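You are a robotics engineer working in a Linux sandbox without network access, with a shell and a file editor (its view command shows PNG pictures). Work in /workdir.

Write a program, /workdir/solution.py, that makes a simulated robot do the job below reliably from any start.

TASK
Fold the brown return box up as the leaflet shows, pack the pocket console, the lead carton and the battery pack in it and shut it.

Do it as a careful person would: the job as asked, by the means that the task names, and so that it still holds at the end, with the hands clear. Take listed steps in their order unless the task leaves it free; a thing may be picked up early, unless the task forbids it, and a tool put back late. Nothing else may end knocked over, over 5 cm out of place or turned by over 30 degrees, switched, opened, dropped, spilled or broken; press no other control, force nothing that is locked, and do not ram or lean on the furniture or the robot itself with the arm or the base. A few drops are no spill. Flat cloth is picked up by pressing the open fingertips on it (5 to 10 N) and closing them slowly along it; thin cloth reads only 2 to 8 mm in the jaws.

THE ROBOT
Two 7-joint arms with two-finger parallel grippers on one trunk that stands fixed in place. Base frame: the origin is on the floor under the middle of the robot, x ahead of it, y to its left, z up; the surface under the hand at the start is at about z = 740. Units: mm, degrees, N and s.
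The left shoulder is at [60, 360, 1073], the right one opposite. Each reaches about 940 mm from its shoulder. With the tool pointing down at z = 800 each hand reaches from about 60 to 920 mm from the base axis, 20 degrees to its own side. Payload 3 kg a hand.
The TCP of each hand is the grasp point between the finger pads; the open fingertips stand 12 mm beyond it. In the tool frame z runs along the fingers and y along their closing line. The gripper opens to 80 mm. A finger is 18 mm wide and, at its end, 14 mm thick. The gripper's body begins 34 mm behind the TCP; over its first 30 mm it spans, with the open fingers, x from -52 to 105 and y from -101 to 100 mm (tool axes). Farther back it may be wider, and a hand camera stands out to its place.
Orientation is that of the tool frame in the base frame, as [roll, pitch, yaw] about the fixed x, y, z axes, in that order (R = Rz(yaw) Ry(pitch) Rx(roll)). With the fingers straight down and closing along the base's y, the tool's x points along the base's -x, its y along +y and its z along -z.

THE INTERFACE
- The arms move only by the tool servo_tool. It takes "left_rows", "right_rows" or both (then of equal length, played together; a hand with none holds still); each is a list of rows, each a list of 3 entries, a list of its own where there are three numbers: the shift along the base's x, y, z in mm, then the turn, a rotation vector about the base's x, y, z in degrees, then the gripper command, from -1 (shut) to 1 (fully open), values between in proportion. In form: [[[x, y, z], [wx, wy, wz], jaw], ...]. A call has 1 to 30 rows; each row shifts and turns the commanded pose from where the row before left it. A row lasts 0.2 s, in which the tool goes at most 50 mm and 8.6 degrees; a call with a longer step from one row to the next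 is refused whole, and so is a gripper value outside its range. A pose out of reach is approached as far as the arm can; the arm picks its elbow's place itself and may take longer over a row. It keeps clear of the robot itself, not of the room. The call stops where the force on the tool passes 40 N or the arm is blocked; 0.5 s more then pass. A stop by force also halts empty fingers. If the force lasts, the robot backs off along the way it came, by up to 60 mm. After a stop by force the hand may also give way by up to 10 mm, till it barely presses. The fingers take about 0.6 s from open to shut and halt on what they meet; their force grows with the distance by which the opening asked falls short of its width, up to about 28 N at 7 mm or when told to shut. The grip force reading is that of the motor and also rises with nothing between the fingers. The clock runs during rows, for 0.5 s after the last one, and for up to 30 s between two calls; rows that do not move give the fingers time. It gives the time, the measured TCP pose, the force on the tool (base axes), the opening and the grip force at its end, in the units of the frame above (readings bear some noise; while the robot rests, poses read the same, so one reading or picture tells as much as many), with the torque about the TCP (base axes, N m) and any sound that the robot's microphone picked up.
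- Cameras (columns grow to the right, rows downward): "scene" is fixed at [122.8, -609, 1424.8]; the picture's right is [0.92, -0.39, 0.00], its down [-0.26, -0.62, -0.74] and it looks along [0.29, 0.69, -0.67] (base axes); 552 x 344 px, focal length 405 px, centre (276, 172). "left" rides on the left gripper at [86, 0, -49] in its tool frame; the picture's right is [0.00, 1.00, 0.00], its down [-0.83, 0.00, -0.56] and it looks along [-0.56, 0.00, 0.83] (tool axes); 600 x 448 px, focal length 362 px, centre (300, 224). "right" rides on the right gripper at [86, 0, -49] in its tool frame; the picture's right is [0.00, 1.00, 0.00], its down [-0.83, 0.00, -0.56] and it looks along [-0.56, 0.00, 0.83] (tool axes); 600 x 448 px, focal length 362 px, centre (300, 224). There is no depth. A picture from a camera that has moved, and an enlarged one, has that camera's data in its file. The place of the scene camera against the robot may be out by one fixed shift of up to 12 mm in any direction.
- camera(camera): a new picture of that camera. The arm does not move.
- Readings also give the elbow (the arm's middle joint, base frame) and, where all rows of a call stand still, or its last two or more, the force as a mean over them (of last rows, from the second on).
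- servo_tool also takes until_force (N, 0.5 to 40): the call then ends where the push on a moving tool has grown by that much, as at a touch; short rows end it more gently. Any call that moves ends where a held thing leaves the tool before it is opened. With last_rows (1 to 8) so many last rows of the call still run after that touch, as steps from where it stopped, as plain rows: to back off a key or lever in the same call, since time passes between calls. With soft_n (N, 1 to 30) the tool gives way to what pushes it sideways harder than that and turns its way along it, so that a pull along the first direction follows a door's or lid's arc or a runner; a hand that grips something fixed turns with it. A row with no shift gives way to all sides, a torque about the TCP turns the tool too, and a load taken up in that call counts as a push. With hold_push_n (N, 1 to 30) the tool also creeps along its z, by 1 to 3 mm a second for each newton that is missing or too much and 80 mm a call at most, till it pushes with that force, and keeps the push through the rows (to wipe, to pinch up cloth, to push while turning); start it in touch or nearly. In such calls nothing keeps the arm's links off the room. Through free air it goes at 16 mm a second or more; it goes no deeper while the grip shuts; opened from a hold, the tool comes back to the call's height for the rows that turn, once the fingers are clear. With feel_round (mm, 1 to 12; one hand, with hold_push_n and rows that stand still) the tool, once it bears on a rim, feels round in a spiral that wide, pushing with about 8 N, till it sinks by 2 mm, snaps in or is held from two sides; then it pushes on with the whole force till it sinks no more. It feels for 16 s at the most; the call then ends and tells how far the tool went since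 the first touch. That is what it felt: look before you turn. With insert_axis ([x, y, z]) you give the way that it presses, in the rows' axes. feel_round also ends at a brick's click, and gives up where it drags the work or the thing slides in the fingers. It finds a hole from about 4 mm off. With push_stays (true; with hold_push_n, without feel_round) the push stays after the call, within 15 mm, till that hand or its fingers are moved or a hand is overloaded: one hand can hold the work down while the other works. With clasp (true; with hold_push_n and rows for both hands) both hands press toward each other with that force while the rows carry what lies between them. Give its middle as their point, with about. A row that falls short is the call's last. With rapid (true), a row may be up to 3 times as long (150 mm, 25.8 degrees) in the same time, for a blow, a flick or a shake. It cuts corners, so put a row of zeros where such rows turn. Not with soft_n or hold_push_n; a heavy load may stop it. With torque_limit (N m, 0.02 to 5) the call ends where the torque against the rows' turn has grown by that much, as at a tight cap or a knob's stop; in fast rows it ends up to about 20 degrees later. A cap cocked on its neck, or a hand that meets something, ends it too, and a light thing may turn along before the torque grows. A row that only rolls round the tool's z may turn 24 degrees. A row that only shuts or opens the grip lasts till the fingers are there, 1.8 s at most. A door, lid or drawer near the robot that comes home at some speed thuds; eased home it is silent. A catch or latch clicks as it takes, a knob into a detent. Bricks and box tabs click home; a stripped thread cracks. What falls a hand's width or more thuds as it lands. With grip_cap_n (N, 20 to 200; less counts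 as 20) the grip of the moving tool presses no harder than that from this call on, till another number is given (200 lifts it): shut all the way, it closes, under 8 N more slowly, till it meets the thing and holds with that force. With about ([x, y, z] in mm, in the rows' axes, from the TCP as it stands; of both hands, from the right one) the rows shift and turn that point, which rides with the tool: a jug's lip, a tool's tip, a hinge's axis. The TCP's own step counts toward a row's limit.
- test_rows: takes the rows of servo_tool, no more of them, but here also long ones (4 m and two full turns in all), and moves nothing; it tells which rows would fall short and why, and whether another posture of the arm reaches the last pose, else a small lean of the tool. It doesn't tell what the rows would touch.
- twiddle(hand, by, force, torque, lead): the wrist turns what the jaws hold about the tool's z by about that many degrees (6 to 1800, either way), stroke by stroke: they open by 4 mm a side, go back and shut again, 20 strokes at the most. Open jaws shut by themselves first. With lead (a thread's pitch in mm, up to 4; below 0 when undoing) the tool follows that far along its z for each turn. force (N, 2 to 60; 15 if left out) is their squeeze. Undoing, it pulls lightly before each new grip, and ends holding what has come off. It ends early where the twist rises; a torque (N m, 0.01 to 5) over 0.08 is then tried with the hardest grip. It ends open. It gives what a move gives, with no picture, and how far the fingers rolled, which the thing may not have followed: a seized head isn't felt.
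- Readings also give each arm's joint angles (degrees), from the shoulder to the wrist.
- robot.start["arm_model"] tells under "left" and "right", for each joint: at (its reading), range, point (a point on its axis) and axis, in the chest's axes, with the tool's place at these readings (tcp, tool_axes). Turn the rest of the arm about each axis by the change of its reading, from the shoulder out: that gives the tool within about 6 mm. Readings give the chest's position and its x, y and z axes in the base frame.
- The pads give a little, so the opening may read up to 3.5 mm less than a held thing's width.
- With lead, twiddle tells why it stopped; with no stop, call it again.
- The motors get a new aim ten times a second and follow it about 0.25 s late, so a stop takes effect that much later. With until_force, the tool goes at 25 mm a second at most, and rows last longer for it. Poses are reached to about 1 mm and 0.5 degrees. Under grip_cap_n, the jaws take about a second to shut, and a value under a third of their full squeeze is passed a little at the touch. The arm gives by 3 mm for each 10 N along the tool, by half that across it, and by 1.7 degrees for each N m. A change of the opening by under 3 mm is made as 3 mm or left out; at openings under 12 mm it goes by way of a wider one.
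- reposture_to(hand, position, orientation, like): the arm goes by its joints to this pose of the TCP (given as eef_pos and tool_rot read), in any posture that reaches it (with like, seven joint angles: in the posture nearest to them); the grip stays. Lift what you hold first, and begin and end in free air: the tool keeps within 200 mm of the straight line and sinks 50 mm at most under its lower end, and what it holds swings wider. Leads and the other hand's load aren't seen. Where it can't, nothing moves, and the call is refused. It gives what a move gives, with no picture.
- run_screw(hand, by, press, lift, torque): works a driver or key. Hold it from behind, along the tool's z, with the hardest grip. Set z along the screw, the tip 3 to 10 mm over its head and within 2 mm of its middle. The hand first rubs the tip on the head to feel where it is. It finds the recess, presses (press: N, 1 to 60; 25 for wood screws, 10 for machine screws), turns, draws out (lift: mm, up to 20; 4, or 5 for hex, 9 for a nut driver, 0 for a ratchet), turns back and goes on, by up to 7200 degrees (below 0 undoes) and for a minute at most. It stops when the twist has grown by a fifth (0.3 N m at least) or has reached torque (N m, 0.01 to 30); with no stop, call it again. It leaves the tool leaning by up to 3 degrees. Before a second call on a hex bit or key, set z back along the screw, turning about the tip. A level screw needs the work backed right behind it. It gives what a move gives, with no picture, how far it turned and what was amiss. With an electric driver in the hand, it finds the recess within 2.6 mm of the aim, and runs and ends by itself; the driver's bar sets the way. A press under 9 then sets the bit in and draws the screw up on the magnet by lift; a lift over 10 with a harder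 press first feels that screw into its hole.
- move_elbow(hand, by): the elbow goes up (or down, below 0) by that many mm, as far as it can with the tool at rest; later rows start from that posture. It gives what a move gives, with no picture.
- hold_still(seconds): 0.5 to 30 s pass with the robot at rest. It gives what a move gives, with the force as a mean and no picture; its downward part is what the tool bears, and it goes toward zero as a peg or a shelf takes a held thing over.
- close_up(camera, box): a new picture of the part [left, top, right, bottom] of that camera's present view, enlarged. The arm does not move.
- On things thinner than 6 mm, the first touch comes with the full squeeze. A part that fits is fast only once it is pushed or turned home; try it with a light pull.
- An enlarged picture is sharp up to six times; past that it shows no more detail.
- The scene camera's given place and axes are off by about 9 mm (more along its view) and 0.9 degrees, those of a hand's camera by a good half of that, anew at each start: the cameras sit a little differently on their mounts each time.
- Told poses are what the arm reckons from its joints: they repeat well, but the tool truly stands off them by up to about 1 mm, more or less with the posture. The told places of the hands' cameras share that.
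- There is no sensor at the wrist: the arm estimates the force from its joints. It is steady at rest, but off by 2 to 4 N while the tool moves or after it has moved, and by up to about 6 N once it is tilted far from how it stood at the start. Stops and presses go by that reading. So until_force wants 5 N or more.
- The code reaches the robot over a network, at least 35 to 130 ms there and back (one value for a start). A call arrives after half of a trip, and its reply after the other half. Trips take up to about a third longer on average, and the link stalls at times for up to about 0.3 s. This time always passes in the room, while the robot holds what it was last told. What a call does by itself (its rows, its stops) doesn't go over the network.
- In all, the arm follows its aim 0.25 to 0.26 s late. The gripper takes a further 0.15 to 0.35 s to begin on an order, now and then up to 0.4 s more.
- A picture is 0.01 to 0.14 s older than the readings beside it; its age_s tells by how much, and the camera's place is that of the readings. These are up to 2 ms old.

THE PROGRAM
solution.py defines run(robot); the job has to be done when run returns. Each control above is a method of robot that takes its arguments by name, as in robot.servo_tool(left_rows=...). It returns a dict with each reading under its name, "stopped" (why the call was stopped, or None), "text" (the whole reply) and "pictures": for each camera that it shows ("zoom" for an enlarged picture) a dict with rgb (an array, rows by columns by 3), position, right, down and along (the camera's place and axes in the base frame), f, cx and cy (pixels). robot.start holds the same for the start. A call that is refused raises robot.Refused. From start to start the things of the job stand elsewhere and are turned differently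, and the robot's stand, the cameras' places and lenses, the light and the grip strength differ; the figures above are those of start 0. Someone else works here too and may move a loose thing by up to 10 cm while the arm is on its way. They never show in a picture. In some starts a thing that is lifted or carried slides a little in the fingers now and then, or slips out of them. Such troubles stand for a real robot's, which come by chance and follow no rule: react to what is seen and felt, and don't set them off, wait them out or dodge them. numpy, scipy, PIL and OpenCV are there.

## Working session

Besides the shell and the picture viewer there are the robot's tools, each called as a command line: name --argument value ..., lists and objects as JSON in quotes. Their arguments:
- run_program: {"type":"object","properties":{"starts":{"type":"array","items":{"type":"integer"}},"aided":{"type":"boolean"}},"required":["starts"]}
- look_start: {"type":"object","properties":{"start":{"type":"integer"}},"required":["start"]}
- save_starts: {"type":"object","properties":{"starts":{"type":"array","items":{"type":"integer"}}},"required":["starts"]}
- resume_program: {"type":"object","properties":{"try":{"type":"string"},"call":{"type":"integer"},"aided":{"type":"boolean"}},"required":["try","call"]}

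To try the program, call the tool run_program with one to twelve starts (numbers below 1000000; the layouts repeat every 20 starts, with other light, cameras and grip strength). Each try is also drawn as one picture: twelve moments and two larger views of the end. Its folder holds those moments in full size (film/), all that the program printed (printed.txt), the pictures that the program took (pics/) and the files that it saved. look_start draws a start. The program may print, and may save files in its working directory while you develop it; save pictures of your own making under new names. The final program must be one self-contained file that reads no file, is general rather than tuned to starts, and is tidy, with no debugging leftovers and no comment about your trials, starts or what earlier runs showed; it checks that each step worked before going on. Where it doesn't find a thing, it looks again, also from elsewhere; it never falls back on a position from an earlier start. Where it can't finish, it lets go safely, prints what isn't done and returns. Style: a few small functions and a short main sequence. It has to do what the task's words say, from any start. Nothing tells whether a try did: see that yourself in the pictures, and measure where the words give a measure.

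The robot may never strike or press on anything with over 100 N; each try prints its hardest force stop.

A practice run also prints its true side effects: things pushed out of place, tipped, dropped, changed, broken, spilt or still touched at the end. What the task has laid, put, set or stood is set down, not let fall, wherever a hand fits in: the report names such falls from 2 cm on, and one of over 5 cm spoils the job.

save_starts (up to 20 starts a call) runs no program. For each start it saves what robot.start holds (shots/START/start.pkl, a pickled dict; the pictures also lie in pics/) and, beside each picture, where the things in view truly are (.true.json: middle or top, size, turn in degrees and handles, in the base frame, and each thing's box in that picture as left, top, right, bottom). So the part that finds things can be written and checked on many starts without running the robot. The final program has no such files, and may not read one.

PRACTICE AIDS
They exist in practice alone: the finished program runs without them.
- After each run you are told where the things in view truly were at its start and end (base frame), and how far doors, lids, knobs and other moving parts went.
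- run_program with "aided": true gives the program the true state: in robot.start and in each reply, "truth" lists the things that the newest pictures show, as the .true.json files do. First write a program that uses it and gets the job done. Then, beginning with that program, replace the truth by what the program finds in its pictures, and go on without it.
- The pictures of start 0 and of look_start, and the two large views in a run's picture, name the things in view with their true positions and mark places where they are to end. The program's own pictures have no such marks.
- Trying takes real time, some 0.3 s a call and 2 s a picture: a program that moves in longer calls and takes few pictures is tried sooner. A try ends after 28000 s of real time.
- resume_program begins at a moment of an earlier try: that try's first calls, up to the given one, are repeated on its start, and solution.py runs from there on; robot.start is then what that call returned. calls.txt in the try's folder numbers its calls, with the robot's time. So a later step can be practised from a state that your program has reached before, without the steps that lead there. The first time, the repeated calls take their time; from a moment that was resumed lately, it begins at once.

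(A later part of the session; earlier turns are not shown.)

```bash
cd /workdir && ls && wc -l src/*.py && cat src/e_folding.py
```

```text
__pycache__
build.sh
dev.py
harness.py
l
l2
lb
ll
pics
pm
prog.py
runs
shots
solution.py
src
start0
tmp
  130 src/a_geometry.py
  184 src/b_arms.py
  175 src/c_seeing.py
  193 src/d_job.py
  346 src/e_folding.py
  210 src/f_packing.py
   55 src/g_main.py
 1293 total
# ---------------------------------------------------------------- folding

class Finger:
    """Poses of a hand that pushes a panel up about its crease, which lies at `at` and faces `out`."""

    def __init__(self, hand, at, out, length, R, part, gap=0, lowest=-5):
        self.hand, self.length, self.R, self.part, self.gap, self.lowest = hand, length, R, part, gap, lowest
        self.at, self.out = np.array([*at, 0]), np.array([*unit(out), 0])

    def pose(self, reach, height):
        return put(self.at + self.out * reach + [0, 0, max(height, self.lowest)], self.R, self.gap, self.part)

    def arc(self, angles, inset):
        radius = self.length - inset
        return [self.pose(radius * cos + 1.5 * sin, 1.5 + radius * sin - 1.5 * cos) for cos, sin in map(unit, angles)]


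def touch_down(arms, finger, height):
    """Brings the fingertip down to the table, gently, a little way off the panel's edge."""
    arms.go(finger.hand, finger.pose(finger.length + 8, height + 5), mm=15)
    arms.go(finger.hand, finger.pose(finger.length + 7, height), mm=1.2)


def catch_edge(arms, finger, sink):
    """Pushes a fingertip along the table against a flat panel's edge; gives how far it had to aim."""
    hand, length = finger.hand, finger.length
    arms.travel(height=80, **{hand: finger.pose(length + 8, 15)})
    touch_down(arms, finger, .5 - sink)
    arms.go(hand, finger.pose(length + 4, .5 - sink), mm=2)
    idle = arms.force(hand) @ finger.out
    for inset in range(5, 14, 2):
        arms.go(hand, finger.pose(length - inset, -sink), mm=3)
        if arms.force(hand) @ finger.out - idle > 7:
            break
    return inset


def pry_up(arms, finger, sink):
    """Lifts a flat panel by friction on its edge, then again from below, so that it stays ajar."""
    inset = catch_edge(arms, finger, sink)
    arms.go(finger.hand, *finger.arc(range(5, 41, 5), inset), mm=2.5)
    arms.go(finger.hand, finger.pose(finger.length + 8, 27), mm=10)
    touch_down(arms, finger, 1.5)
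    arms.go(finger.hand, *finger.arc(range(2, 73, 10), 10), mm=5)
    arms.go(finger.hand, finger.pose(finger.length + 8, 42), mm=12)


def overbend(arms, finger, peak, seconds):
    """Folds a panel that is ajar far past upright and holds it there, against its spring."""
    arms.travel(height=80, **{finger.hand: finger.pose(finger.length + 11, 15)})
    touch_down(arms, finger, 3)
    arms.go(finger.hand, *finger.arc(range(5, 136, 10), 9), mm=8)
    arms.go(finger.hand, *finger.arc([peak], 9), mm=2)
    arms.wait(seconds)
    arms.go(finger.hand, *finger.arc(range(140, 69, -10), 9), finger.pose(30, 100), mm=12)


class Pair:
    """The two side walls or the two lid wings: the left hand works the far one, the right the near."""

    def __init__(self, kind, crease, length, spots, pins, far_tip, good):
        self.crease, self.length, self.spots, self.pins, self.good = crease, length, spots, pins, good
        self.names = {"left": "far " + kind, "right": "near " + kind}
        far, near = ((crease, spots["left"]), 0, length), ((-crease, spots["right"]), 180, length)
        self.prying = {"left": Finger("left", *far, turn([0, 2.5, 0]) @ LEANING["left"], (-9, -40, 12), 80),
                       "right": Finger("right", *near, OUTWARD, (9, -14, 12))}
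        self.bending = {"left": Finger("left", *far, *far_tip), "right": self.prying["right"]}

    def pinch(self, job, hand, lift=0):
        """Holds an upright panel square and presses it down; its crease may stand off the table by lift."""
        spot = (SIDE[hand] * self.crease, self.spots[hand] + 10 * SIDE[hand], self.length - 11 + lift)
        grip = Pose(np.array(spot), tool(-90, 20 * (hand == "left")), 56)
        job.arms.travel(height=88 + lift, **{hand: grip})
        if job.arms.grip(hand, 0) < 1:
            raise Trouble(f"the {self.names[hand]} is not in the jaws")
        job.arms.go(hand, shifted(grip, (0, 0, -5 - lift), 0), mm=3)

    def release(self, job, hand, lift=0):
        job.arms.go(hand, shifted(job.arms.aimed(hand), (0, 0, 5 + lift)), mm=3)
        job.arms.grip(hand, 40)

    def stand_up(self, job, seconds, *parents):
        """Pries both panels up and overbends them till they stay upright. The other hand holds the box."""
        (low, high), peaks = self.good, dict.fromkeys(HANDS, 160)
        for attempt in range(9):
            angles = {hand: job.box.get(name, 0) for hand, name in self.names.items()}
            if all(low <= angle <= high for angle in angles.values()):
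                return
            flat = [hand for hand in ("right", "left") if angles[hand] < 11]
            short = [hand for hand in HANDS if angles[hand] < low]
            hand = (flat + short + [max(angles, key=angles.get)])[0]
            other, finger = OTHER[hand], (self.prying if flat else self.bending)[hand]
            lift = along_lid(job.box.get("back", 0), job.box.get("lid", 0), self.spots[other] - 127.5)[1] - 1.5
            with recovering(job):
                if hand == "left":
                    job.arms.travel(left=finger.pose(self.length + 8, 90 + lift))
                if angles[other] > 60:
                    self.pinch(job, other, lift)
                else:
                    pin(job, other, *self.pins[other])
                if flat:
                    pry_up(job.arms, finger, .5 + .3 * max(attempt - 1, 0))
                elif short:
                    peaks[hand] += np.clip(low + 2 - angles[hand], 3, 8) * (angles[hand] > 60)
                    overbend(job.arms, finger, peaks[hand], seconds)
                else:
                    self.pinch(job, hand)
                    self.release(job, hand)
                if angles[other] > 60:
                    self.release(job, other, lift)
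            job.look(*parents, *self.names.values(), v=self.spots["left"] / 2 + 60)
        raise Trouble("the panels do not stay upright")


def fold_sides(job):
    pins = {"left": (0, 20, LEANING["left"]), "right": (-55, -45, OUTWARD)}
    far_tip = tool(180, 20), (9, 0, 12), 20, 7.5
    Pair("side", 96.5, 51.5, {"left": 20, "right": -30}, pins, far_tip, good=(85, 92)).stand_up(job, 8)


def fold_ear(job, hand, name):
    """Takes an ear from above, twists it far inward and leaves it square to its side wall."""
    side, end = (1 if "far" in name else -1), (1 if "back" in name else -1)
    cos, sin = unit(job.box[name.split()[0] + " side"])
    up, inward = np.array([side * cos, 0, sin]), np.array([-side * sin, 0, cos])

    def at(angle, gap=0):
        along = np.array([0, end * unit(angle)[0], 0]) + unit(angle)[1] * inward
        ahead = -along if name == "near back ear" else along
        R = np.column_stack([ahead, np.cross(-up, ahead), -up])
        return Pose(np.array([side * 96.5, end * 73, 1.5]) + 36.5 * up + 45 * along, R, gap)

    start = job.box[name] + 15
    job.arms.travel(height=90, **{hand: at(start, 80)})
    if job.arms.grip(hand, 0) < 1:
        job.arms.grip(hand, 80)
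        raise Trouble(f"the {name} is not in the jaws")
    job.arms.go(hand, *map(at, np.linspace(start, 145, 10)))
    job.arms.wait(4)
    job.arms.go(hand, *map(at, np.linspace(145, 86, 5)))
    job.arms.grip(hand, 24)
    job.box[name] = 84


def fold_ears(job):
    for hand, end, sides, spot in (("left", "back", ("far", "near"), (0, -155, tool(-90), 60)),
                                   ("right", "front", ("near", "far"), (0, 200, LEANING["left"]))):
        names = [f"{side} {end} ear" for side in sides]
        for attempt in range(5):
            job.look("near side", "far side", *names)
            job.box.update({name: min(job.box[name], 86) for name in names})
            open_ears = [name for name in names if job.box[name] < 50]
            if not open_ears:
                break
            with recovering(job):
                pin(job, OTHER[hand], *spot, force=12)
                for name in open_ears:
                    fold_ear(job, hand, name)
        else:
            raise Trouble(f"the {end} ears are not folded in")


STRIP = ("front", "top", "inner")
STRIP_FINGER = Finger("right", (-41, -76.5), -90, 109.5, tool(180, 4), (-9, 14, 12))


def behind_strip(angle, radius, roll=0, gap=0):
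    """The back of the inner fingertip at an angle and radius about the front crease."""
    cos, sin = unit(angle)
    return put((-41, -76.5 - radius * cos, radius * sin), tool(180, 4, -roll), gap, (-9, gap / 2 + 14, 12))


def pry_strip(arms, sink):
    """Lifts the end of the strip that makes the front wall, so that it stays ajar."""
    radius = STRIP_FINGER.length - catch_edge(arms, STRIP_FINGER, sink)
    arms.go("right", *(behind_strip(angle, radius - less) for angle, less in (
        (5, 0), (10, 1), (15, 2), (20, 3), (30, 8), (36, 14), (40, 20))), mm=3.5)
    arms.wait(2)
    arms.go("right", STRIP_FINGER.pose(115, 50), mm=12)


def roll_strip(arms, curled):
    """Rolls the strip up and over the ears, till it hangs between the jaws."""
    def pad(v, z, roll, gap):
        return put((-50, v, z), tool(180, 0, -roll), gap, (0, -gap / 2, 12))

    if curled:
        arms.travel(right=pad(-132, 26, 38, 80))
        arms.go("right", pad(-80, 34, 35, 60), mm=5)
    else:
        arms.travel(right=STRIP_FINGER.pose(117, 15))
        touch_down(arms, STRIP_FINGER, 3)
        arms.go("right", *(behind_strip(*stage) for stage in (
            (2, 100), (10, 97), (20, 94), (30, 90, 5, 12), (40, 88, 12, 24), (55, 86, 20, 36), (70, 84, 25, 42),
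            (85, 83, 28, 50), (100, 83, 30, 56), (120, 83, 33, 56))), mm=6, deg=3)
    arms.go("right", pad(-79, 40, 33, 40), pad(-79, 45, 35, 26), mm=4)
    arms.go("right", pad(-79, 27, 35, 26), mm=3)
    arms.wait(4)
    if arms.joints("right")[4] > 55:  # a straight wrist, turned so far, would flip over as the hand rights itself
        arms.lift_elbow("right", slack=0)
    arms.go("right", pad(-78, 30, 24, 36), pad(-78, 28, 8, 34), pad(-78, 20, 0, 34), mm=4, deg=3)
    arms.go("right", pad(-78, 20, 0, 22), mm=3)


def astride(height, gap, roll=0):
    """The right hand with its fingers on both sides of the front wall."""
    return Pose(np.array([-50, -73, height]), tool(180, 0, roll), gap)


def hover(arms):
    arms.go("right", astride(26, 20), mm=3)
    arms.trim(right=astride(26, 20))


def press_and_rock(arms, gap, then, rolls):
    """Bears on the wall with the palm, changes the grip and rocks the hand."""
    arms.press("right", astride(22, gap), 24, mm=1.5)
    arms.grip("right", then)
    arms.go("right", *(astride(arms.aimed("right").p[2], then, roll) for roll in rolls * 3), mm=1.5, deg=2)
    arms.grip("right", 20)
    hover(arms)


def seat_tabs(arms):
    """Closes the doubled wall lightly, works its tabs into their slots till they click and presses them home."""
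    hover(arms)
    for gap in (7, 6, 7.5, 5):
        for height in (32, 35, 38):
            if arms.grip("right", gap) > 12:  # the tabs have caught on the floor
                arms.go("right", astride(height, gap), mm=1.5)
        if not 6 < arms.opening("right") < 14:
            raise Trouble("the front wall is not doubled over")
        press_and_rock(arms, gap, 0, (13, -2))
        if arms.heard.count("click") >= 2:
            break
    press_and_rock(arms, 20, 20, (6, -4))
    arms.go("right", astride(30, 40), mm=4)


def fold_front_wall(job):
    shapes = [dict(zip(STRIP, angles)) for angles in ((0, 0, 0), (3, 20, 8), (52, 55, 60), (90, 88, 92))]
    job.arms.heard = ""
    for attempt in range(6):
        angles = [job.box.get(name, 0) for name in STRIP]
        with recovering(job):
            pin(job, "left", 0, 66, tool(-90, 45), gap=28)
            if sum(angles) < 12:
                pry_strip(job.arms, .5 + .3 * attempt)
            else:
                roll_strip(job.arms, curled=angles[0] > 30)
                job.arms.go("left", shifted(job.arms.aimed("left"), (0, 0, 14)), mm=5)
                seat_tabs(job.arms)
        seated = job.arms.heard.count("click") >= 2
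        job.look(*STRIP[:1 if seated else 3], shapes=shapes[3:] if seated else shapes)
        if seated and job.box["front"] > 82:
            return
    raise Trouble("the front wall's tabs have not clicked home")


def round_flap(back, lid, roll, gap=0, off=0):
    """The left hand with its fingers round the flap, or so far off it."""
    return Pose(np.array([-20, *along_lid(back, lid) + (30 + off) * unit(90 - roll)]), tool(180, 0, roll), gap)


def tipped(pose, tilt):
    """A pose on the box, as the box is tipped over its front edge."""
    R, edge = turn([tilt, 0, 0]), np.array([0, -78, 0])
    return Pose(edge + R @ (pose.p - edge), R @ pose.R, pose.gap)


def take_flap(job):
    """Tips the box by its front wall, so that the lid leaves the table, and takes the flap with the left hand."""
    arms, hold = job.arms, Pose(np.array([0, -73, 30]), tool(), 0)
    back, lid, flap = (job.box.get(name, 0) for name in ("back", "lid", "flap"))
    roll = min(90 - back - lid - flap, 76)
    arms.travel(right=shifted(hold, gap=40))
    if arms.grip("right", 0) < 5:
        raise Trouble("the front wall is not in the jaws")
    arms.go("right", tipped(hold, 8), tipped(hold, 16), mm=10, deg=3)
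    arms.travel(height=200, left=tipped(round_flap(back, lid, roll, 70, 50), 16))
    arms.go("left", tipped(round_flap(back, lid, roll, 70), 16), mm=15)
    arms.grip("left", 0)
    stages = np.linspace((16, back, lid, roll), (0, 30, 3, 55), 9)
    arms.move(left=[tipped(round_flap(*stage), tilt) for tilt, *stage in stages], right=[tipped(hold, tilt) for tilt, *_ in stages])
    return hold


def fold_back_wall_and_flap(job):
    """Swings the back wall upright by the flap, then folds the flap over while laying the lid back on the table."""
    def swing(start, end, count):
        job.arms.go("left", *(round_flap(*stage) for stage in np.linspace(start, end, count)), mm=15, deg=4)
        if job.arms.opening("left") < 1:
            raise Trouble("the flap is not in the jaws")

    for attempt in range(4):
        with recovering(job):
            hold = take_flap(job)
            job.arms.go("right", hold._replace(R=tool(180, 0, 6)), deg=2)
            swing((30, 3, 55), (90, 10, 28), 10)
            swing((90, 10, 28), (30, 8, 52), 8)
            job.arms.go("right", hold, deg=2)
            swing((30, 8, 52), (0, 0, -26), 10)
            swing((0, 0, -26), (0, 0, 22), 5)
            job.arms.wait(4)
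            job.arms.grip("left", 40)
            job.arms.grip("right", 40)
        job.look("back", "lid", "flap", v=200)
        if job.box["flap"] > 35 and job.box["back"] + job.box["lid"] < 15:
            return
    raise Trouble("the back wall and the flap are not creased")


def fold_wings(job):
    pins = {"left": (50, 232, tool(-90, 20), 30), "right": (-45, 180, tool(90, 40), 50)}
    far_tip = turn([0, 2.5, 0]) @ LEANING["left"], (-9, -32, 12), 64
    Pair("wing", 91.5, 44, {"left": 222, "right": 187}, pins, far_tip, good=(84, 97)).stand_up(job, 6, "back")


def raise_lid(job):
    """Swings lid and back wall upright by the flap, and lets them sink back to leave the box open."""
    arms = job.arms
    for attempt in range(3):
        with recovering(job):
            back, lid = job.box["back"], job.box["lid"]
            astride = round_flap(back, lid, 90 - back - lid - job.box["flap"], 28)._replace(R=tool(180, 0, 20 - back))
            arms.travel(height=150, right=put((-55, -51, 130), tool(100, 45), 80))
            pin(job, "right", -55, -51, tool(62, 45), gap=80, top=54)
            arms.travel(height=astride.p[2] + 90, left=shifted(astride, (0, 12, 30)))
            arms.go("left", astride, round_flap(back, lid, 22 - back, 28), mm=10)
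            if arms.grip("left", 0) < 1:
                raise Trouble("the flap is not in the jaws")
            swing = [round_flap(angle, min(angle / 4, 8), max(22 - .55 * angle, -12)) for angle in np.linspace(back + 5, 85, 12)]
            arms.go("left", *swing[:-2], mm=10, deg=4)
            with suppress(Trouble):
                arms.go("left", *swing[-2:], mm=10, deg=4)
            arms.wait(5)
            arms.go("left", *(round_flap(angle, 4, max(22 - .6 * angle, -12)) for angle in (70, 60, 50)), mm=15, deg=5)
            arms.grip("left", 40)
            arms.go("left", shifted(arms.aimed("left"), (0, 0, 60)))
            job.box.update(back=30, lid=18, flap=40)
        job.look("back", "lid", "flap", v=170)
        if job.box["back"] > 15 and job.box["back"] + job.box["lid"] > 30:
            return
    raise Trouble("the lid does not stay up")
```

```bash
cd /workdir && cat src/a_geometry.py src/b_arms.py
```

```text
"""Folds the brown return box, packs the console, the carton and the battery in it and shuts it.

Lengths are in mm, angles in degrees. The box frame has its origin on the table under the middle of
the base: u runs along the front wall, away from the robot, v towards the lid and z up.
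"""
from collections import namedtuple
from contextlib import contextmanager, suppress

import cv2
import numpy as np
from scipy import ndimage, optimize
from scipy.spatial.transform import Rotation

TABLE = 740.0
WRIST = 207.0  # from the TCP back to the wrist
HANDS = ("left", "right")
SIDE = {"left": 1, "right": -1}
OTHER = {"left": "right", "right": "left"}
Pose = namedtuple("Pose", "p R gap")


class Trouble(Exception):
    """A step did not work."""


# ---------------------------------------------------------------- geometry

def unit(angle):
    return np.array([np.cos(np.radians(angle)), np.sin(np.radians(angle))])


def turn(vector):
    return cv2.Rodrigues(np.radians(np.asarray(vector, float)))[0]


def turn_between(start, end):
    return Rotation.from_matrix(end @ start.T).as_rotvec(degrees=True)


def wrap(angle, period=360):
    return (angle + period / 2) % period - period / 2


def tool(heading=180, lean=0, roll=0):
    """Fingers down, camera towards heading; the hand leans away from the camera and rolls sideways."""
    return turn([0, 0, heading]) @ turn([roll, 0, 0]) @ turn([0, -lean, 0]) @ np.diag([1.0, -1, -1])


def put(point, R, gap, part=(0, 0, 12)):
    """The pose that brings a part of the hand (in tool axes; the fingertips' middle) to a point."""
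    return Pose(np.asarray(point, float) - R @ np.asarray(part, float), R, gap)


def shifted(pose, by=(0, 0, 0), gap=None):
    return Pose(pose.p + by, pose.R, pose.gap if gap is None else gap)


def raised(pose, height):
    return shifted(pose, (0, 0, max(height - pose.p[2], 0)))


def to_base(place, points):
    """Points of a frame on the table at place (x, y, yaw), in the base frame."""
    return np.asarray(points, float) @ turn([0, 0, place[2]]).T + [place[0], place[1], TABLE]


def to_frame(place, points):
    return (np.asarray(points, float) - [place[0], place[1], TABLE]) @ turn([0, 0, place[2]])


def block(xs, ys, zs):
    return np.array([[(x, y, z) for x, y in ((xs[0], ys[0]), (xs[1], ys[0]), (xs[1], ys[1]), (xs[0], ys[1]))]
                     for z in zs], float)


# ---------------------------------------------------------------- the box

def strip(half, v0, v1, end=None):
    return [(-half, v0), (half, v0), (end or half, v1), (-(end or half), v1)]


def make_panels():
    """Name -> (parent, a point of the crease, its axis, outline on the flat blank)."""
    panels = {
        "base": (None, (0, 0), (1, 0), strip(96.5, -76.5, 76.5)),
        "front": ("base", (0, -76.5), (-1, 0), strip(98, -76.5, -127.5)),
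        "top": ("front", (0, -127.5), (-1, 0), strip(94, -127.5, -134.5)),
        "inner": ("top", (0, -134.5), (-1, 0), strip(94, -134.5, -183, 91.5)),
        "back": ("base", (0, 76.5), (1, 0), strip(96.5, 76.5, 127.5)),
        "lid": ("back", (0, 127.5), (1, 0), strip(93, 127.5, 270.5)),
        "flap": ("lid", (0, 270.5), (1, 0), strip(87.5, 270.5, 314.5, 75.5)),
    }
    for name, s in (("near", -1), ("far", 1)):
        def mirrored(points, t=1):
            return [(s * u, t * v) for u, v in points]
        panels[name + " tab"] = ("inner", (0, -183), (-1, 0), mirrored([(36, -183), (71, -183), (71, -186), (36, -186)]))
        panels[name + " side"] = ("base", (s * 96.5, 0), (0, -s), mirrored([(96.5, -73), (148, -73), (148, 73), (96.5, 73)]))
        panels[name + " wing"] = ("lid", (s * 91.5, 0), (0, -s), mirrored(
            [(91.5, 133), (103, 137), (116, 148), (135.5, 181), (135.5, 249), (91.5, 265.5)]))
        for end, t in (("front", -1), ("back", 1)):
            panels[f"{name} {end} ear"] = (name + " side", (0, t * 73), (t, 0), mirrored(
                [(99, 73), (146, 73), (146, 113), (136, 132.7), (99, 132.7)], t))
    return panels


PANELS = make_panels()
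PLACE = ("x", "y", "yaw")


def place_of(state):
    return np.array([state[key] for key in PLACE])


def along_lid(back, lid, distance=143):
    """The place (v, z) in the lid's card at a distance from its crease, for these two crease angles."""
    return np.array([76.5, 1.5]) + 51 * unit(back) + distance * unit(back + lid)


def box_solids(state):
    """Both faces of every panel in the base frame, for a state of place and crease angles."""
    frames, solids = {None: (np.eye(3), np.zeros(3))}, []
    for name, (parent, point, axis, outline) in PANELS.items():
        R, shift = frames[parent]
        own, pivot = turn(np.array([*axis, 0]) * state.get(name, 0)), np.array([*point, 1.5])
        frames[name] = R, shift = R @ own, R @ (pivot - own @ pivot) + shift
        faces = np.array([[(u, v, z) for u, v in outline] for z in (0, 3)])
        solids.append(to_base(place_of(state), faces @ R.T + shift))
    return solids


# ---------------------------------------------------------------- the arms

class Arms:
    """Moves the hands through poses that are given in a frame on the table (self.place)."""

    def __init__(self, robot):
        self.robot, self.now, self.heard = robot, robot.start, ""
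        self.place = np.zeros(3)
        self.aim = {hand: self.measured(hand) for hand in HANDS}
        self.shoulders = {hand: np.add(self.now["arm_model"][hand]["point"][0], self.now["chest position"]) for hand in HANDS}

    def measured(self, hand):
        R = Rotation.from_euler("xyz", self.now[hand + "_tool_rot"], degrees=True).as_matrix()
        return Pose(np.array(self.now[hand + "_eef_pos"], float), R, self.opening(hand))

    def opening(self, hand):
        return self.now[hand + "_opening"]

    def joints(self, hand):
        return self.now[hand + "_joint angles"]

    def local(self, pose):
        return Pose(to_frame(self.place, pose.p), turn([0, 0, -self.place[2]]) @ pose.R, pose.gap)

    def world(self, pose):
        return Pose(to_base(self.place, pose.p), turn([0, 0, self.place[2]]) @ pose.R, pose.gap)

    def at(self, hand):
        return self.local(self.measured(hand))

    def aimed(self, hand):
        return self.local(self.aim[hand])

    def force(self, hand):
        return np.array(self.now[hand + "_force"]) @ turn([0, 0, self.place[2]])

    def note(self, reply):
        self.now = reply
        self.heard += str(reply.get("heard") or "")

    def resync(self, hand):
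        self.aim[hand] = self.measured(hand)._replace(gap=self.aim[hand].gap)

    def steps(self, hand, path, mm, deg):
        """The path, cut into base frame poses that lie a row apart."""
        last, poses = self.aim[hand], []
        for goal in map(self.world, path):
            shift, spin = goal.p - last.p, turn_between(last.R, goal.R)
            count = int(max(np.linalg.norm(shift) / mm, np.linalg.norm(spin) / deg)) + 1
            poses += [Pose(last.p + shift * k, turn(spin * k) @ last.R, goal.gap) for k in np.arange(1, count + 1) / count]
            last = goal
        return poses

    def rows(self, hand, poses):
        rows = []
        for pose in poses:
            last, self.aim[hand] = self.aim[hand], pose
            rows.append([(pose.p - last.p).tolist(), turn_between(last.R, pose.R).tolist(),
                         float(np.clip(pose.gap / 40 - 1, -1, 1))])
        return rows

    def move(self, mm=40, deg=8, left=(), right=(), carrying=False, **options):
        """Plays the hands' paths together. False if a touch that was asked for ended them.

        Slow work in touch goes on after a jolt, such as a fingertip gets as it skims the table."""
        jolts = 2 if mm < 7 and "until_force" not in options else 0
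        paths = {hand: self.steps(hand, path, mm, deg) for hand, path in zip(HANDS, (left, right)) if len(path)}
        while any(paths.values()):
            count = min(30, max(map(len, paths.values())))
            parts = {hand: (poses + (poses[-1:] or [self.aim[hand]]) * count)[:count] for hand, poses in paths.items()}
            self.note(self.robot.servo_tool(**{hand + "_rows": self.rows(hand, parts[hand]) for hand in parts}, **options))
            stop = self.now["stopped"]
            if stop and (not carrying if "held thing" in stop else jolts > 0):
                paths, jolts = self.remainder(paths, parts), jolts - 1
                continue
            short = [hand for hand in parts if f"{hand} hand out of reach" in self.now["text"]]
            for hand in HANDS if stop else short:
                self.resync(hand)
            if stop and "until_force" in options:
                return False
            if stop or short:
                raise Trouble(f"a move was stopped: {stop}" if stop else f"the {short[0]} hand fell short")
            paths = {hand: poses[count:] for hand, poses in paths.items()}
        return True

    def remainder(self, paths, parts):
        """What is left of the paths after a jolt, or card that sprang out of the jaws, has ended a call."""
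        done = np.argmin(sum(np.linalg.norm([pose.p - self.measured(hand).p for pose in parts[hand]], axis=1)
                             for hand in parts))
        rest = {hand: paths.get(hand, [])[done:] or [self.aim[hand]] for hand in HANDS}
        for hand in HANDS:
            self.resync(hand)
        return {hand: self.steps(hand, [self.local(poses[0])], 2, 4) + poses[1:] for hand, poses in rest.items()}

    def go(self, hand, *path, **options):
        return self.move(**{hand: path}, **options)

    def travel(self, height=115, carrying=False, **goals):
        """Up to a height, across and down to the goals. A hand turns on its own side of the other,
        and comes nearer only when the other has left."""
        paths = {}
        for hand in set(HANDS) - set(goals):
            self.give_way(hand, goals[OTHER[hand]])
        for hand, goal in goals.items():
            start, end = raised(self.aimed(hand), height), raised(goal, height)
            spin, side = np.linalg.norm(turn_between(start.R, end.R)), SIDE[hand]
            paths[hand] = [start, end, goal]
            if spin > 40:
                fence = side * self.aimed(OTHER[hand]).p[1] + 270
                if len(goals) == 2:
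                    fence = (fence + side * start.p[1]) / 2
                spot = (start.p + end.p) / 2
                spot[1] = side * max(side * spot[1], fence)
                spot[0] += max(450 - to_base(self.place, spot)[0], 0)
                turns = [start.R] * int(side * start.p[1] < fence) + [tool()] * int(spin > 140) + [end.R]
                paths[hand][1:1] = [Pose(spot, R, end.gap) for R in turns]
        if len(goals) == 2:
            inward = {hand: SIDE[hand] * (path[-3].p[1] - path[-1].p[1]) > 0 for hand, path in paths.items()}
            self.move(**{hand: path[:-1 - inward[hand]] for hand, path in paths.items()})
            paths = {hand: path[-2:] for hand, path in paths.items()}
        for path in paths.values():  # short rows, for a soft landing
            path[-1:] = [shifted(path[-1], (0, 0, over)) for over in (60, 45, 30, 15) if path[-1].p[2] + over < height] + path[-1:] * 2
        self.move(carrying=carrying, **paths)
        for hand in goals:
            self.lift_elbow(hand)
        self.trim(carrying, **goals)

    def trim(self, carrying=False, **goals):
        """Touches shift the robot's commanded pose a little; in free air this takes the error out."""
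        for hand in goals:
            self.resync(hand)
        off = {hand: [goal] for hand, goal in goals.items() if np.linalg.norm(goal.p - self.at(hand).p) > 1}
        self.move(carrying=carrying, **off)

    def give_way(self, hand, goal):
        """Moves an idle hand aside from the other's goal."""
        idle, side = self.aimed(hand), SIDE[hand]
        lack = min(side * goal.p[1] + 290, 430) - side * idle.p[1]
        if idle.p[2] > 150 and lack > 0:
            self.go(hand, shifted(idle, (0, side * lack, 0)))

    def lift_elbow(self, hand, slack=70):
        """Raises an elbow that has swung out sideways, towards a wall or the other arm."""
        pose, shoulder = self.measured(hand), self.shoulders[hand]
        reach, elbow = (pose.p - WRIST * pose.R[:, 2] - shoulder)[:2], (self.now[hand + "_elbow"] - shoulder)[:2]
        if abs(reach[0] * elbow[1] - reach[1] * elbow[0]) > slack * np.linalg.norm(reach):
            with suppress(self.robot.Refused):
                self.note(self.robot.move_elbow(hand=hand, by=150))

    def untwist(self, hand):
        """Brings an arm whose joints have wound up back to a plain posture; the hand is in free air."""
        first, _, third, _, fifth = self.joints(hand)[:5]
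        if abs(third) > 25 or abs(fifth) > 135:
            pose = self.aim[hand]
            with suppress(self.robot.Refused):
                self.note(self.robot.reposture_to(
                    hand=hand, position=pose.p.tolist(), like=[float(np.clip(first + third, -30, 70)), 10, 0, 130, 0, 50, 20],
                    orientation=Rotation.from_matrix(pose.R).as_euler("xyz", degrees=True).tolist()))
                self.resync(hand)

    def rise(self, hand, height):
        """Takes a hand straight up; with a wrist at its stop that goes only bit by bit."""
        for _ in range(15):
            with suppress(Trouble):
                self.go(hand, raised(self.aimed(hand), height), mm=15)
            if self.now["stopped"] or self.at(hand).p[2] > height - 5:
                return

    def press(self, hand, pose, force, mm=3):
        """Aims ever deeper under a pose that just touches, till the hand bears down with this force."""
        idle = self.force(hand)[2]
        for depth in (6, 8, 11, 14, 17):
            self.go(hand, shifted(pose, (0, 0, -depth)), mm=mm)
            if self.force(hand)[2] - idle > force:
                return

    def grip(self, hand, gap, **options):
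        self.go(hand, shifted(self.aimed(hand), gap=gap), mm=5, **options)
        return self.opening(hand)

    def wait(self, seconds):
        self.note(self.robot.hold_still(seconds=seconds))
```

```bash
cd /workdir && cat src/c_seeing.py src/d_job.py
```

```text
# ---------------------------------------------------------------- seeing

# log(R / G) and log(B / G), less those of the green mat
TINTS = {"mat": (0, 0), "grey": (.24, .12), "card": (.44, -.16), "board": (.01, .3), "purple": (.38, .8),
         "orange": (.83, -.62), "teal": (-.45, .14), "yellow": (.42, -.8), "red": (1, -.05)}
CELL = 3.0
GRID = np.stack(np.meshgrid(np.arange(60, 1020, CELL), np.arange(-720, 960, CELL)), -1)


def sample(image, pixels):
    x, y = np.moveaxis(pixels.astype("f4"), -1, 0)
    return cv2.remap(image.astype("f4"), np.atleast_2d(x), np.atleast_2d(y), cv2.INTER_LINEAR)


def painted(shape, outlines):
    mask = np.zeros(shape, "u1")
    for outline in outlines:
        hull = cv2.convexHull(np.clip(outline, -5e3, 5e3).reshape(-1, 2).astype("f4"))
        cv2.fillConvexPoly(mask, np.round(hull * 8).astype("i4"), 1, shift=3)
    return mask


class Shot:
    """A picture of a hand's camera. Its mount (turn and shift against the told place) is shared."""

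    def __init__(self, picture, mount):
        self.picture, self.mount = picture, mount
        self.axes = np.array([picture[key] for key in ("right", "down", "along")]).T
        rgb = cv2.GaussianBlur(picture["rgb"].astype("f4"), (0, 0), .8) + 4
        self.light, self.tint = rgb.max(-1), np.log(rgb[..., [0, 2]] / rgb[..., 1:2])

    def greens(self):
        return self.tint[(self.tint.sum(-1) < -.22) & (self.light > 35)]

    def sort_tints(self, mat):
        self.tint -= mat
        self.kind = np.argmin([((self.tint - np.float32(tint)) ** 2).sum(-1) for tint in TINTS.values()], 0)
        shade = (self.shows("orange", "yellow") > 0) & (self.light < .75 * np.median(self.light))
        self.kind[shade] = list(TINTS).index("card")
        self.kind[self.light < 22] = -1

    def shows(self, *kinds):
        return np.isin(self.kind, [list(TINTS).index(kind) for kind in kinds]).astype("f4")

    def pixels(self, points):
        seen = ((points - self.picture["position"]) @ self.axes - self.mount[3:]) @ turn(self.mount[:3])
        centre = np.array([self.picture["cx"], self.picture["cy"]]) - .5
        return self.picture["f"] * seen[..., :2] / np.maximum(seen[..., 2:], 20) + centre

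    def from_above(self, image, height=0):
        return sample(image, self.pixels(np.dstack([GRID, np.full(GRID.shape[:2], TABLE + height)])))

    def silhouette(self, solids):
        return painted(self.light.shape, map(self.pixels, solids))

    def rim(self, solids):
        """Points along the outline of the solids: their weights on the corners, pixels and normals."""
        corners = self.pixels(np.concatenate([solid.reshape(-1, 3) for solid in solids]))
        weights, normals, first = [], [], 0
        for solid in solids:
            own = corners[first:first + solid.size // 3].astype("f4")
            hull = first + cv2.convexHull(own, returnPoints=False)[:, 0]
            first += len(own)
            for a, b in zip(hull, np.roll(hull, -1)):
                along = corners[b] - corners[a]
                length = np.linalg.norm(along)
                for t in np.arange(3, min(length, 1500) - 2, 5) / max(length, 1):
                    weights.append(np.bincount([a, b], [1 - t, t], len(corners)))
                    normals.append([along[1] / length, -along[0] / length])
        weights, normals = np.reshape(weights, (-1, len(corners))), np.reshape(normals, (-1, 2))
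        pixels = self.pixels(weights @ np.concatenate([solid.reshape(-1, 3) for solid in solids]))
        keep = ((pixels > 6) & (pixels < np.array(self.light.shape[::-1]) - 7)).all(1)
        if keep.any():
            keep &= sample(self.silhouette(solids), pixels[:, None] + normals[:, None] * [[2.5], [5]]).max(1) < .3
        return weights[keep], pixels[keep], normals[keep]

    def edges(self, solids, look, span):
        """The edges found within span pixels of that outline: weights, pixels and normals."""
        weights, pixels, normals = self.rim(solids)
        if not len(pixels):
            return weights, pixels, normals
        steps = np.arange(-span - 3, span + 3.1, .5)
        lines = pixels[:, None] + normals[:, None] * steps[:, None]
        level, inside, outside = (sample(image, lines) for image in look)
        drop = (level[:, 4:-8] - level[:, 8:-4]) * (inside[:, :-12] > .6) * (outside[:, 12:] > .6)
        best = np.argmax(drop * np.exp(-(steps[6:-6] / span) ** 2 / 2), 1)
        near = np.maximum(drop - drop[np.arange(len(best)), best, None] / 2, 0) * (abs(np.arange(drop.shape[1]) - best[:, None]) < 6)
        found = near.max(1) > .07
        offsets = near[found] @ steps[6:-6] / near[found].sum(1)
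        return weights[found], pixels[found] + normals[found] * offsets[:, None], normals[found]


def view(target, heading=180, tilt=10, distance=370, gap=0):
    """The pose in which the hand's camera looks at a target, tilted from straight down."""
    R = tool(heading, 34 - tilt)
    return put(np.array(target) - distance * R @ [-.56, 0, .83], R, gap, (86, 0, -49))


def table_map(shots, *kinds, height=0):
    return np.max([shot.from_above(shot.shows(*kinds), height) for shot in shots], 0)


def card_look(shot):
    """A level that drops at the edge of card, what counts as inside and what as outside."""
    card = shot.shows("card")
    return shot.tint[..., 0] - .6 * shot.tint[..., 1], card, shot.shows("mat", "board") * ~ndimage.binary_fill_holes(card)


def mismatch(mask, look):
    """Counts a silhouette's pixels, those that show bare table, and those of its card that lie outside it."""
    _, card, outside = look
    labels, _ = ndimage.label(ndimage.binary_opening(card, iterations=2))
    joined = np.isin(labels, labels[(mask > 0) & (labels > 0)])
    return mask.sum(), (mask * outside).sum(), (joined & ~ndimage.binary_dilation(mask, iterations=5)).sum()


def settle(shots, looks, solids_of, states, ranges):
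    """Coarse fit: takes the likeliest state and tries each entry over its range for the best silhouette."""
    gains = [inside - outside for _, inside, outside in looks]

    def cover(trial):
        solids = solids_of(trial)
        return sum(float((shot.silhouette(solids) * gain).sum()) for shot, gain in zip(shots, gains))

    state = max(states, key=cover)
    for scale in (1, .25):
        for key, reach in ranges.items():
            values = state[key] + np.linspace(-1, 1, 9 if key in PLACE else 31) * reach * scale
            if key not in PLACE:  # only an ear can also bend outward
                values = np.unique(values.clip(-70 if "ear" in key.split() else 0, 115))
            trials = [dict(state, **{key: value}) for value in values]
            state = max(trials, key=lambda trial: cover(trial) - 30 * abs(trial[key] - state[key]) / reach)
    return state


def fit(shots, looks, solids_of, state, ranges, mounts=()):
    """Fine fit of the state, and of the camera mounts if given, to the edges in the shots."""
    keys = list(ranges)
    start = np.concatenate([[state[key] for key in keys], *(0 * mount for mount in mounts)])
    slack = np.concatenate([list(ranges.values()), *([.3, .3, .3, 2, 2, 2] for _ in mounts)])
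    values = np.concatenate([start[:len(keys)], *mounts])
    limit = slack * np.where(np.arange(len(slack)) < len(keys), 1, 20)

    def solids_at(values):
        for mount, part in zip(mounts, values[len(keys):].reshape(-1, 6)):
            mount[:] = part
        return solids_of(dict(state, **dict(zip(keys, values))))

    def misses(values):
        corners = np.concatenate([solid.reshape(-1, 3) for solid in solids_at(values)])
        return np.concatenate([((shot.pixels(weights @ corners) - pixels) * normals).sum(1)
                               for shot, (weights, pixels, normals) in zip(shots, edges)] + [(values - start) / slack])

    for span in (14, 7, 4, 3):
        edges = [shot.edges(solids_at(values), look, span) for shot, look in zip(shots, looks)]
        values = optimize.least_squares(misses, values, loss="cauchy", f_scale=span / 5, x_scale=slack, max_nfev=8,
                                        bounds=(start - limit, start + limit)).x
    support = np.sum(abs(misses(values)[:-len(values)]) < 1.5)
    return dict(state, **dict(zip(keys, values))), support


def best_match(gain, solids_of, yaws):
    """The place where the solids' footprint gathers most of a map of gains, and its mean gain."""
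    results = []
    for yaw in yaws:
        outlines = [solid[..., :2] / CELL for solid in solids_of(dict(x=0, y=0, yaw=yaw))]
        radius = int(max(abs(outline).max() for outline in outlines)) + 2
        template = painted((2 * radius + 1,) * 2, [outline + radius for outline in outlines]).astype("f4")
        scores = cv2.filter2D(gain, -1, template, borderType=cv2.BORDER_CONSTANT)
        cell = np.unravel_index(scores.argmax(), scores.shape)
        results.append((scores[cell] / template.sum(), *GRID[cell], yaw))
    score, *place = max(results)
    return dict(zip(PLACE, place)), score


# ---------------------------------------------------------------- knowing where things are

class Job:
    """The robot and what it knows: its cameras' mounts, the box's state and the room on the table."""

    def __init__(self, robot):
        self.robot, self.arms = robot, Arms(robot)
        self.mounts, self.mats = {hand: np.zeros(6) for hand in HANDS}, {}
        self.box, self.room = {}, {}

    def shoot(self, hand):
        shot = Shot(self.robot.camera(camera=hand)["pictures"][hand], self.mounts[hand])
        shot.sort_tints(self.mats.setdefault(hand, np.median(shot.greens(), 0)))
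        return shot

    def shoot_from(self, **poses):
        self.arms.travel(height=240 if "back" in self.box else 130, **poses)
        for hand in poses:
            self.arms.untwist(hand)
        return [self.shoot(hand) for hand in poses]

    def search(self, shots):
        gain = table_map(shots, "card") - 2 * table_map(shots, "mat", "board")
        self.box, score = best_match(gain, box_solids, range(-180, 180, 4))
        return score

    def measure(self, shots, creases=(), shapes=({},), mounts=()):
        """Fits the box's place and these creases to the shots. False if it doesn't explain them."""
        looks, place = [card_look(shot) for shot in shots], dict(x=14, y=14, yaw=5)
        states = [{**dict.fromkeys(creases, 0), **self.box, **shape} for shape in shapes]
        self.box = settle(shots, looks, box_solids, states, {**place, **dict.fromkeys(creases, 150)})
        self.box, support = fit(shots, looks, box_solids, self.box, {**place, **dict.fromkeys(creases, 20)}, mounts)
        solids = box_solids(self.box)
        area, bare, spare = np.sum([mismatch(shot.silhouette(solids), look) for shot, look in zip(shots, looks)], 0)
        return support > 60 and bare < .05 * area and spare < .12 * area

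    def look(self, *creases, v=70, shapes=({},)):
        """Measures the box from above and from the front, and searches for it if it has moved. Gives the shots."""
        def guesses(offsets):
            return [{**known, **shape, **dict(zip(PLACE, self.arms.place + offset))} for shape in shapes for offset in offsets]

        known, astray = self.box, np.mgrid[-120:121:30, -120:121:30, -30:31:15].reshape(3, -1).T
        for aside in (0, 0, 90, -90):
            with recovering(self):
                shots = self.shoot_from(left=view((0, v + aside, 0)), right=view((0, v + aside - 70, 0), 264, 45))
                found = self.measure(shots, creases, guesses([0])) or self.measure(shots, creases, guesses(astray))
                moved = np.linalg.norm(place_of(self.box)[:2] - self.arms.place[:2])
                self.arms.place = place_of(self.box)
                if found and moved < 15:
                    return shots
        raise Trouble("the box is not seen clearly")

    def survey(self):
        """Finds the flat blank, calibrates the cameras on it and maps the table."""
        shots = []
        for lean, x, y in ((28, 450, 210), (0, 500, 210), (28, 600, 330)):
            shots += self.shoot_from(**{hand: Pose(np.array([x, SIDE[hand] * y, 330]), tool(180, lean), 0)
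                                        for hand in HANDS})
            if len(shots) > 2 and self.search(shots) > .6:
                break
        else:
            raise Trouble("the flat box is not found")
        self.measure(shots)
        self.arms.place = np.array([*to_base(place_of(self.box), (0, 40, 0))[:2], 0])
        aside = Pose(np.array([-40, -400, 330]), tool(), 0)
        self.arms.travel(right=aside)
        for target, heading, tilt in (((0, -30, 0), 115, 25), ((0, 10, 0), 235, 20), ((0, 290, 0), 265, 42)):
            shots += self.shoot_from(left=view(target, heading, tilt))
        shots += self.shoot_from(left=view((0, 40, 0)), right=view((0, -40, 0), 250, 45))
        if not self.measure(shots, mounts=list(self.mounts.values())):
            raise Trouble("the flat box does not match the leaflet's")
        self.arms.place = place_of(self.box)
        self.map_room(shots)

    def map_room(self, shots):
        """Signed distances to the table's near edge, to the order board and to tall things."""
        def largest(mask):
            labels, _ = ndimage.label(ndimage.binary_opening(mask, iterations=2))
            return labels == np.bincount(labels[labels > 0], minlength=2)[1:].argmax() + 1

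        def distance(mask):
            return CELL * (ndimage.distance_transform_edt(~mask) - ndimage.distance_transform_edt(mask))

        mat = table_map(shots, "mat") > .5
        blank = painted(mat.shape, [(solid[..., :2] - GRID[0, 0]) / CELL for solid in box_solids(self.box)]) > 0
        free = largest(mat | ndimage.binary_dilation(blank, iterations=3))
        near_mat = ndimage.binary_fill_holes(ndimage.binary_dilation(free, iterations=8))
        blue = largest((table_map(shots, "board", height=8) > .5) & near_mat)
        board = painted(mat.shape, [np.argwhere(blue)[:, ::-1]] if blue.any() else []) > 0
        rows = (free & mat).sum(1) > 40
        edge = np.percentile(GRID[0, (free & mat)[rows].argmax(1), 0], 25) - CELL / 2
        self.room = {"edge": GRID[..., 0] - edge, "board": distance(board),
                     "tall": distance(~free & ~ndimage.binary_dilation(board, iterations=5) & (GRID[..., 0] > edge + 150))}

    def room_at(self, kind, points):
        return sample(self.room[kind], (np.asarray(points)[..., :2] - GRID[0, 0]) / CELL)


# ---------------------------------------------------------------- making room to work

LEANING = {"left": tool(-90, 30), "right": tool(90, 30)}
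OUTWARD = tool(-90, -10)

# What each stage needs, in the box frame: points on the table, a fingertip's place that is either
# clear on it or clear off it, points off the board, points clear of tall things, poses in reach, and
# the turn that suits the wrists.
FRONT_RIM = [(-150, 0), (-150, -130), (-92, -186), (-46, -186), (0, -186), (46, -186), (92, -186), (150, -130), (150, 0)]
TRAY_NEEDS = dict(
    edge=[(-100, -76), (-100, 76), (-55, -170), (-55, 210)], finger=(-160, -30), board=FRONT_RIM + [(-28, -228), (0, -228)],
    tall=[(210, -150), (210, -75), (210, 0), (210, 75), (210, 150), (140, 250), (80, 315), (60, 430)],
    left=[((-120, 115, 38), tool()), ((120, 0, 12), tool()), ((0, 200, 12), LEANING["left"])],
    right=[((105, -85, 38), tool()), ((-15, -60, 60), tool()), ((-15, -215, 12), tool())], yaw=-5)
LID_NEEDS = dict(
    edge=[(-100, -76), (-100, 76), (-75, 270), (-50, 335)], finger=(-148, 200),
    board=[(-105, -88), (-35, -88), (35, -88), (105, -88), (-105, 0), (105, 0)],
    tall=[(160, -80), (160, 30), (200, 110), (200, 215), (200, 320), (40, 430), (40, 560)],
    left=[((-20, 330, 150), tool(180, 0, 60)), ((-20, 257, 30), tool(180, 0, -26)), ((-20, 90, 200), tool()),
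          ((130, 215, 12), tool())],
    right=[((52, 182, 17), LEANING["right"]), ((-72, 200, 30), OUTWARD), ((45, 28, 100), tool()),
           ((10, -125, 60), tool(90, 70))], yaw=3)


def margins(job, needs, places):
    """By how many mm each place (x, y, yaw) meets the tightest of the needs."""
    def turned(vectors):
        u, v = np.asarray(vectors, float).reshape(-1, 2).T
        cos, sin = unit(places[:, 2:])
        return np.dstack([u * cos - v * sin, u * sin + v * cos])

    def room(kind, points):
        return job.room_at(kind, places[:, None, :2] + turned(points))

    parts = [room(kind, needs[kind]).min(1) for kind in ("edge", "board", "tall")]
    parts.append(abs(room("edge", needs["finger"])[:, 0]) - 8)
    for hand in HANDS:
        for point, R in needs[hand]:
            wrist = point - WRIST * R[:, 2]
            arm = np.insert(places[:, :2] + turned(wrist[:2])[:, 0], 2, TABLE + wrist[2], 1) - job.arms.shoulders[hand]
            along = (arm * np.insert(turned(R[:2, 2])[:, 0], 2, R[2, 2], 1)).sum(1)
            stretch = np.hypot(np.sqrt((arm ** 2).sum(1) - along ** 2) - 88, along)
            parts += [700 - stretch, stretch - 235]
    return np.min(parts, 0)


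def make_room(job, needs, slide, slack=4):
    """Slides the box to where a stage can be done, unless it lies well enough."""
    places = np.mgrid[380:660:6, -40:300:6, -15:13:3].reshape(3, -1).T.astype(float)

    def merit(places):
        way = np.linalg.norm(places[:, :2] - job.arms.place[:2], axis=1)
        return np.minimum(margins(job, needs, places), 16) - .6 * abs(places[:, 2] - needs["yaw"]) - .03 * way

    for _ in range(3):
        merits = merit(places)
        if merit(job.arms.place[None])[0] > merits.max() - slack:
            return
        with recovering(job):
            slide(job, np.linspace(job.arms.place, places[merits.argmax()], 9))
            job.arms.place = places[merits.argmax()]
        job.look()


def slide_blank(job, way):
    """Moves the flat blank along a way of places, under the fingertips of both hands."""
    for bow in range(0, 81, 20):
        bent = way + np.outer(np.sin(np.linspace(0, np.pi, len(way))), (0, bow, 0))
        if job.room_at("board", [to_base(place, np.insert(FRONT_RIM, 2, 0, 1)) for place in bent[1:-1]]).min() > 6:
            way = bent
            break
    spots, paths = {"left": (25, 190, -1), "right": (0, -70, -1)}, {}
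    for hand, spot in spots.items():
        R = tool(180 - way[0][2], 0, 15 * SIDE[hand])
        paths[hand] = [put(to_frame(way[0], to_base(place, spot)), R, 0, (0, 14 * SIDE[hand], 12)) for place in way]
    job.arms.travel(**{hand: shifted(path[0], (0, 0, 12)) for hand, path in paths.items()})
    job.arms.move(mm=3, **{hand: path[:1] for hand, path in paths.items()})
    job.arms.move(mm=10, **paths)


def slide_tray(job, way):
    """Moves the tray along a way of places, by its front wall."""
    grip = Pose(np.array([0, -73, 42]), tool(), 40)
    job.arms.travel(right=grip)
    job.arms.grip("right", 0)
    job.arms.go("right", *(Pose(to_frame(way[0], to_base(place, grip.p)), tool(180 + place[2] - way[0][2]), 0)
                           for place in way), mm=12, deg=3)
    job.arms.grip("right", 40)


def pin(job, hand, u, v, R, gap=70, top=3, force=18):
    """Presses the card down with the fingertips."""
    lowest = (-9 * np.sign(R[2, 0].round(2)), 0, 12)
    job.arms.travel(height=top + 90, **{hand: put((u, v, top + 5), R, gap, lowest)})
    job.arms.press(hand, put((u, v, top), R, gap, lowest), force)
```

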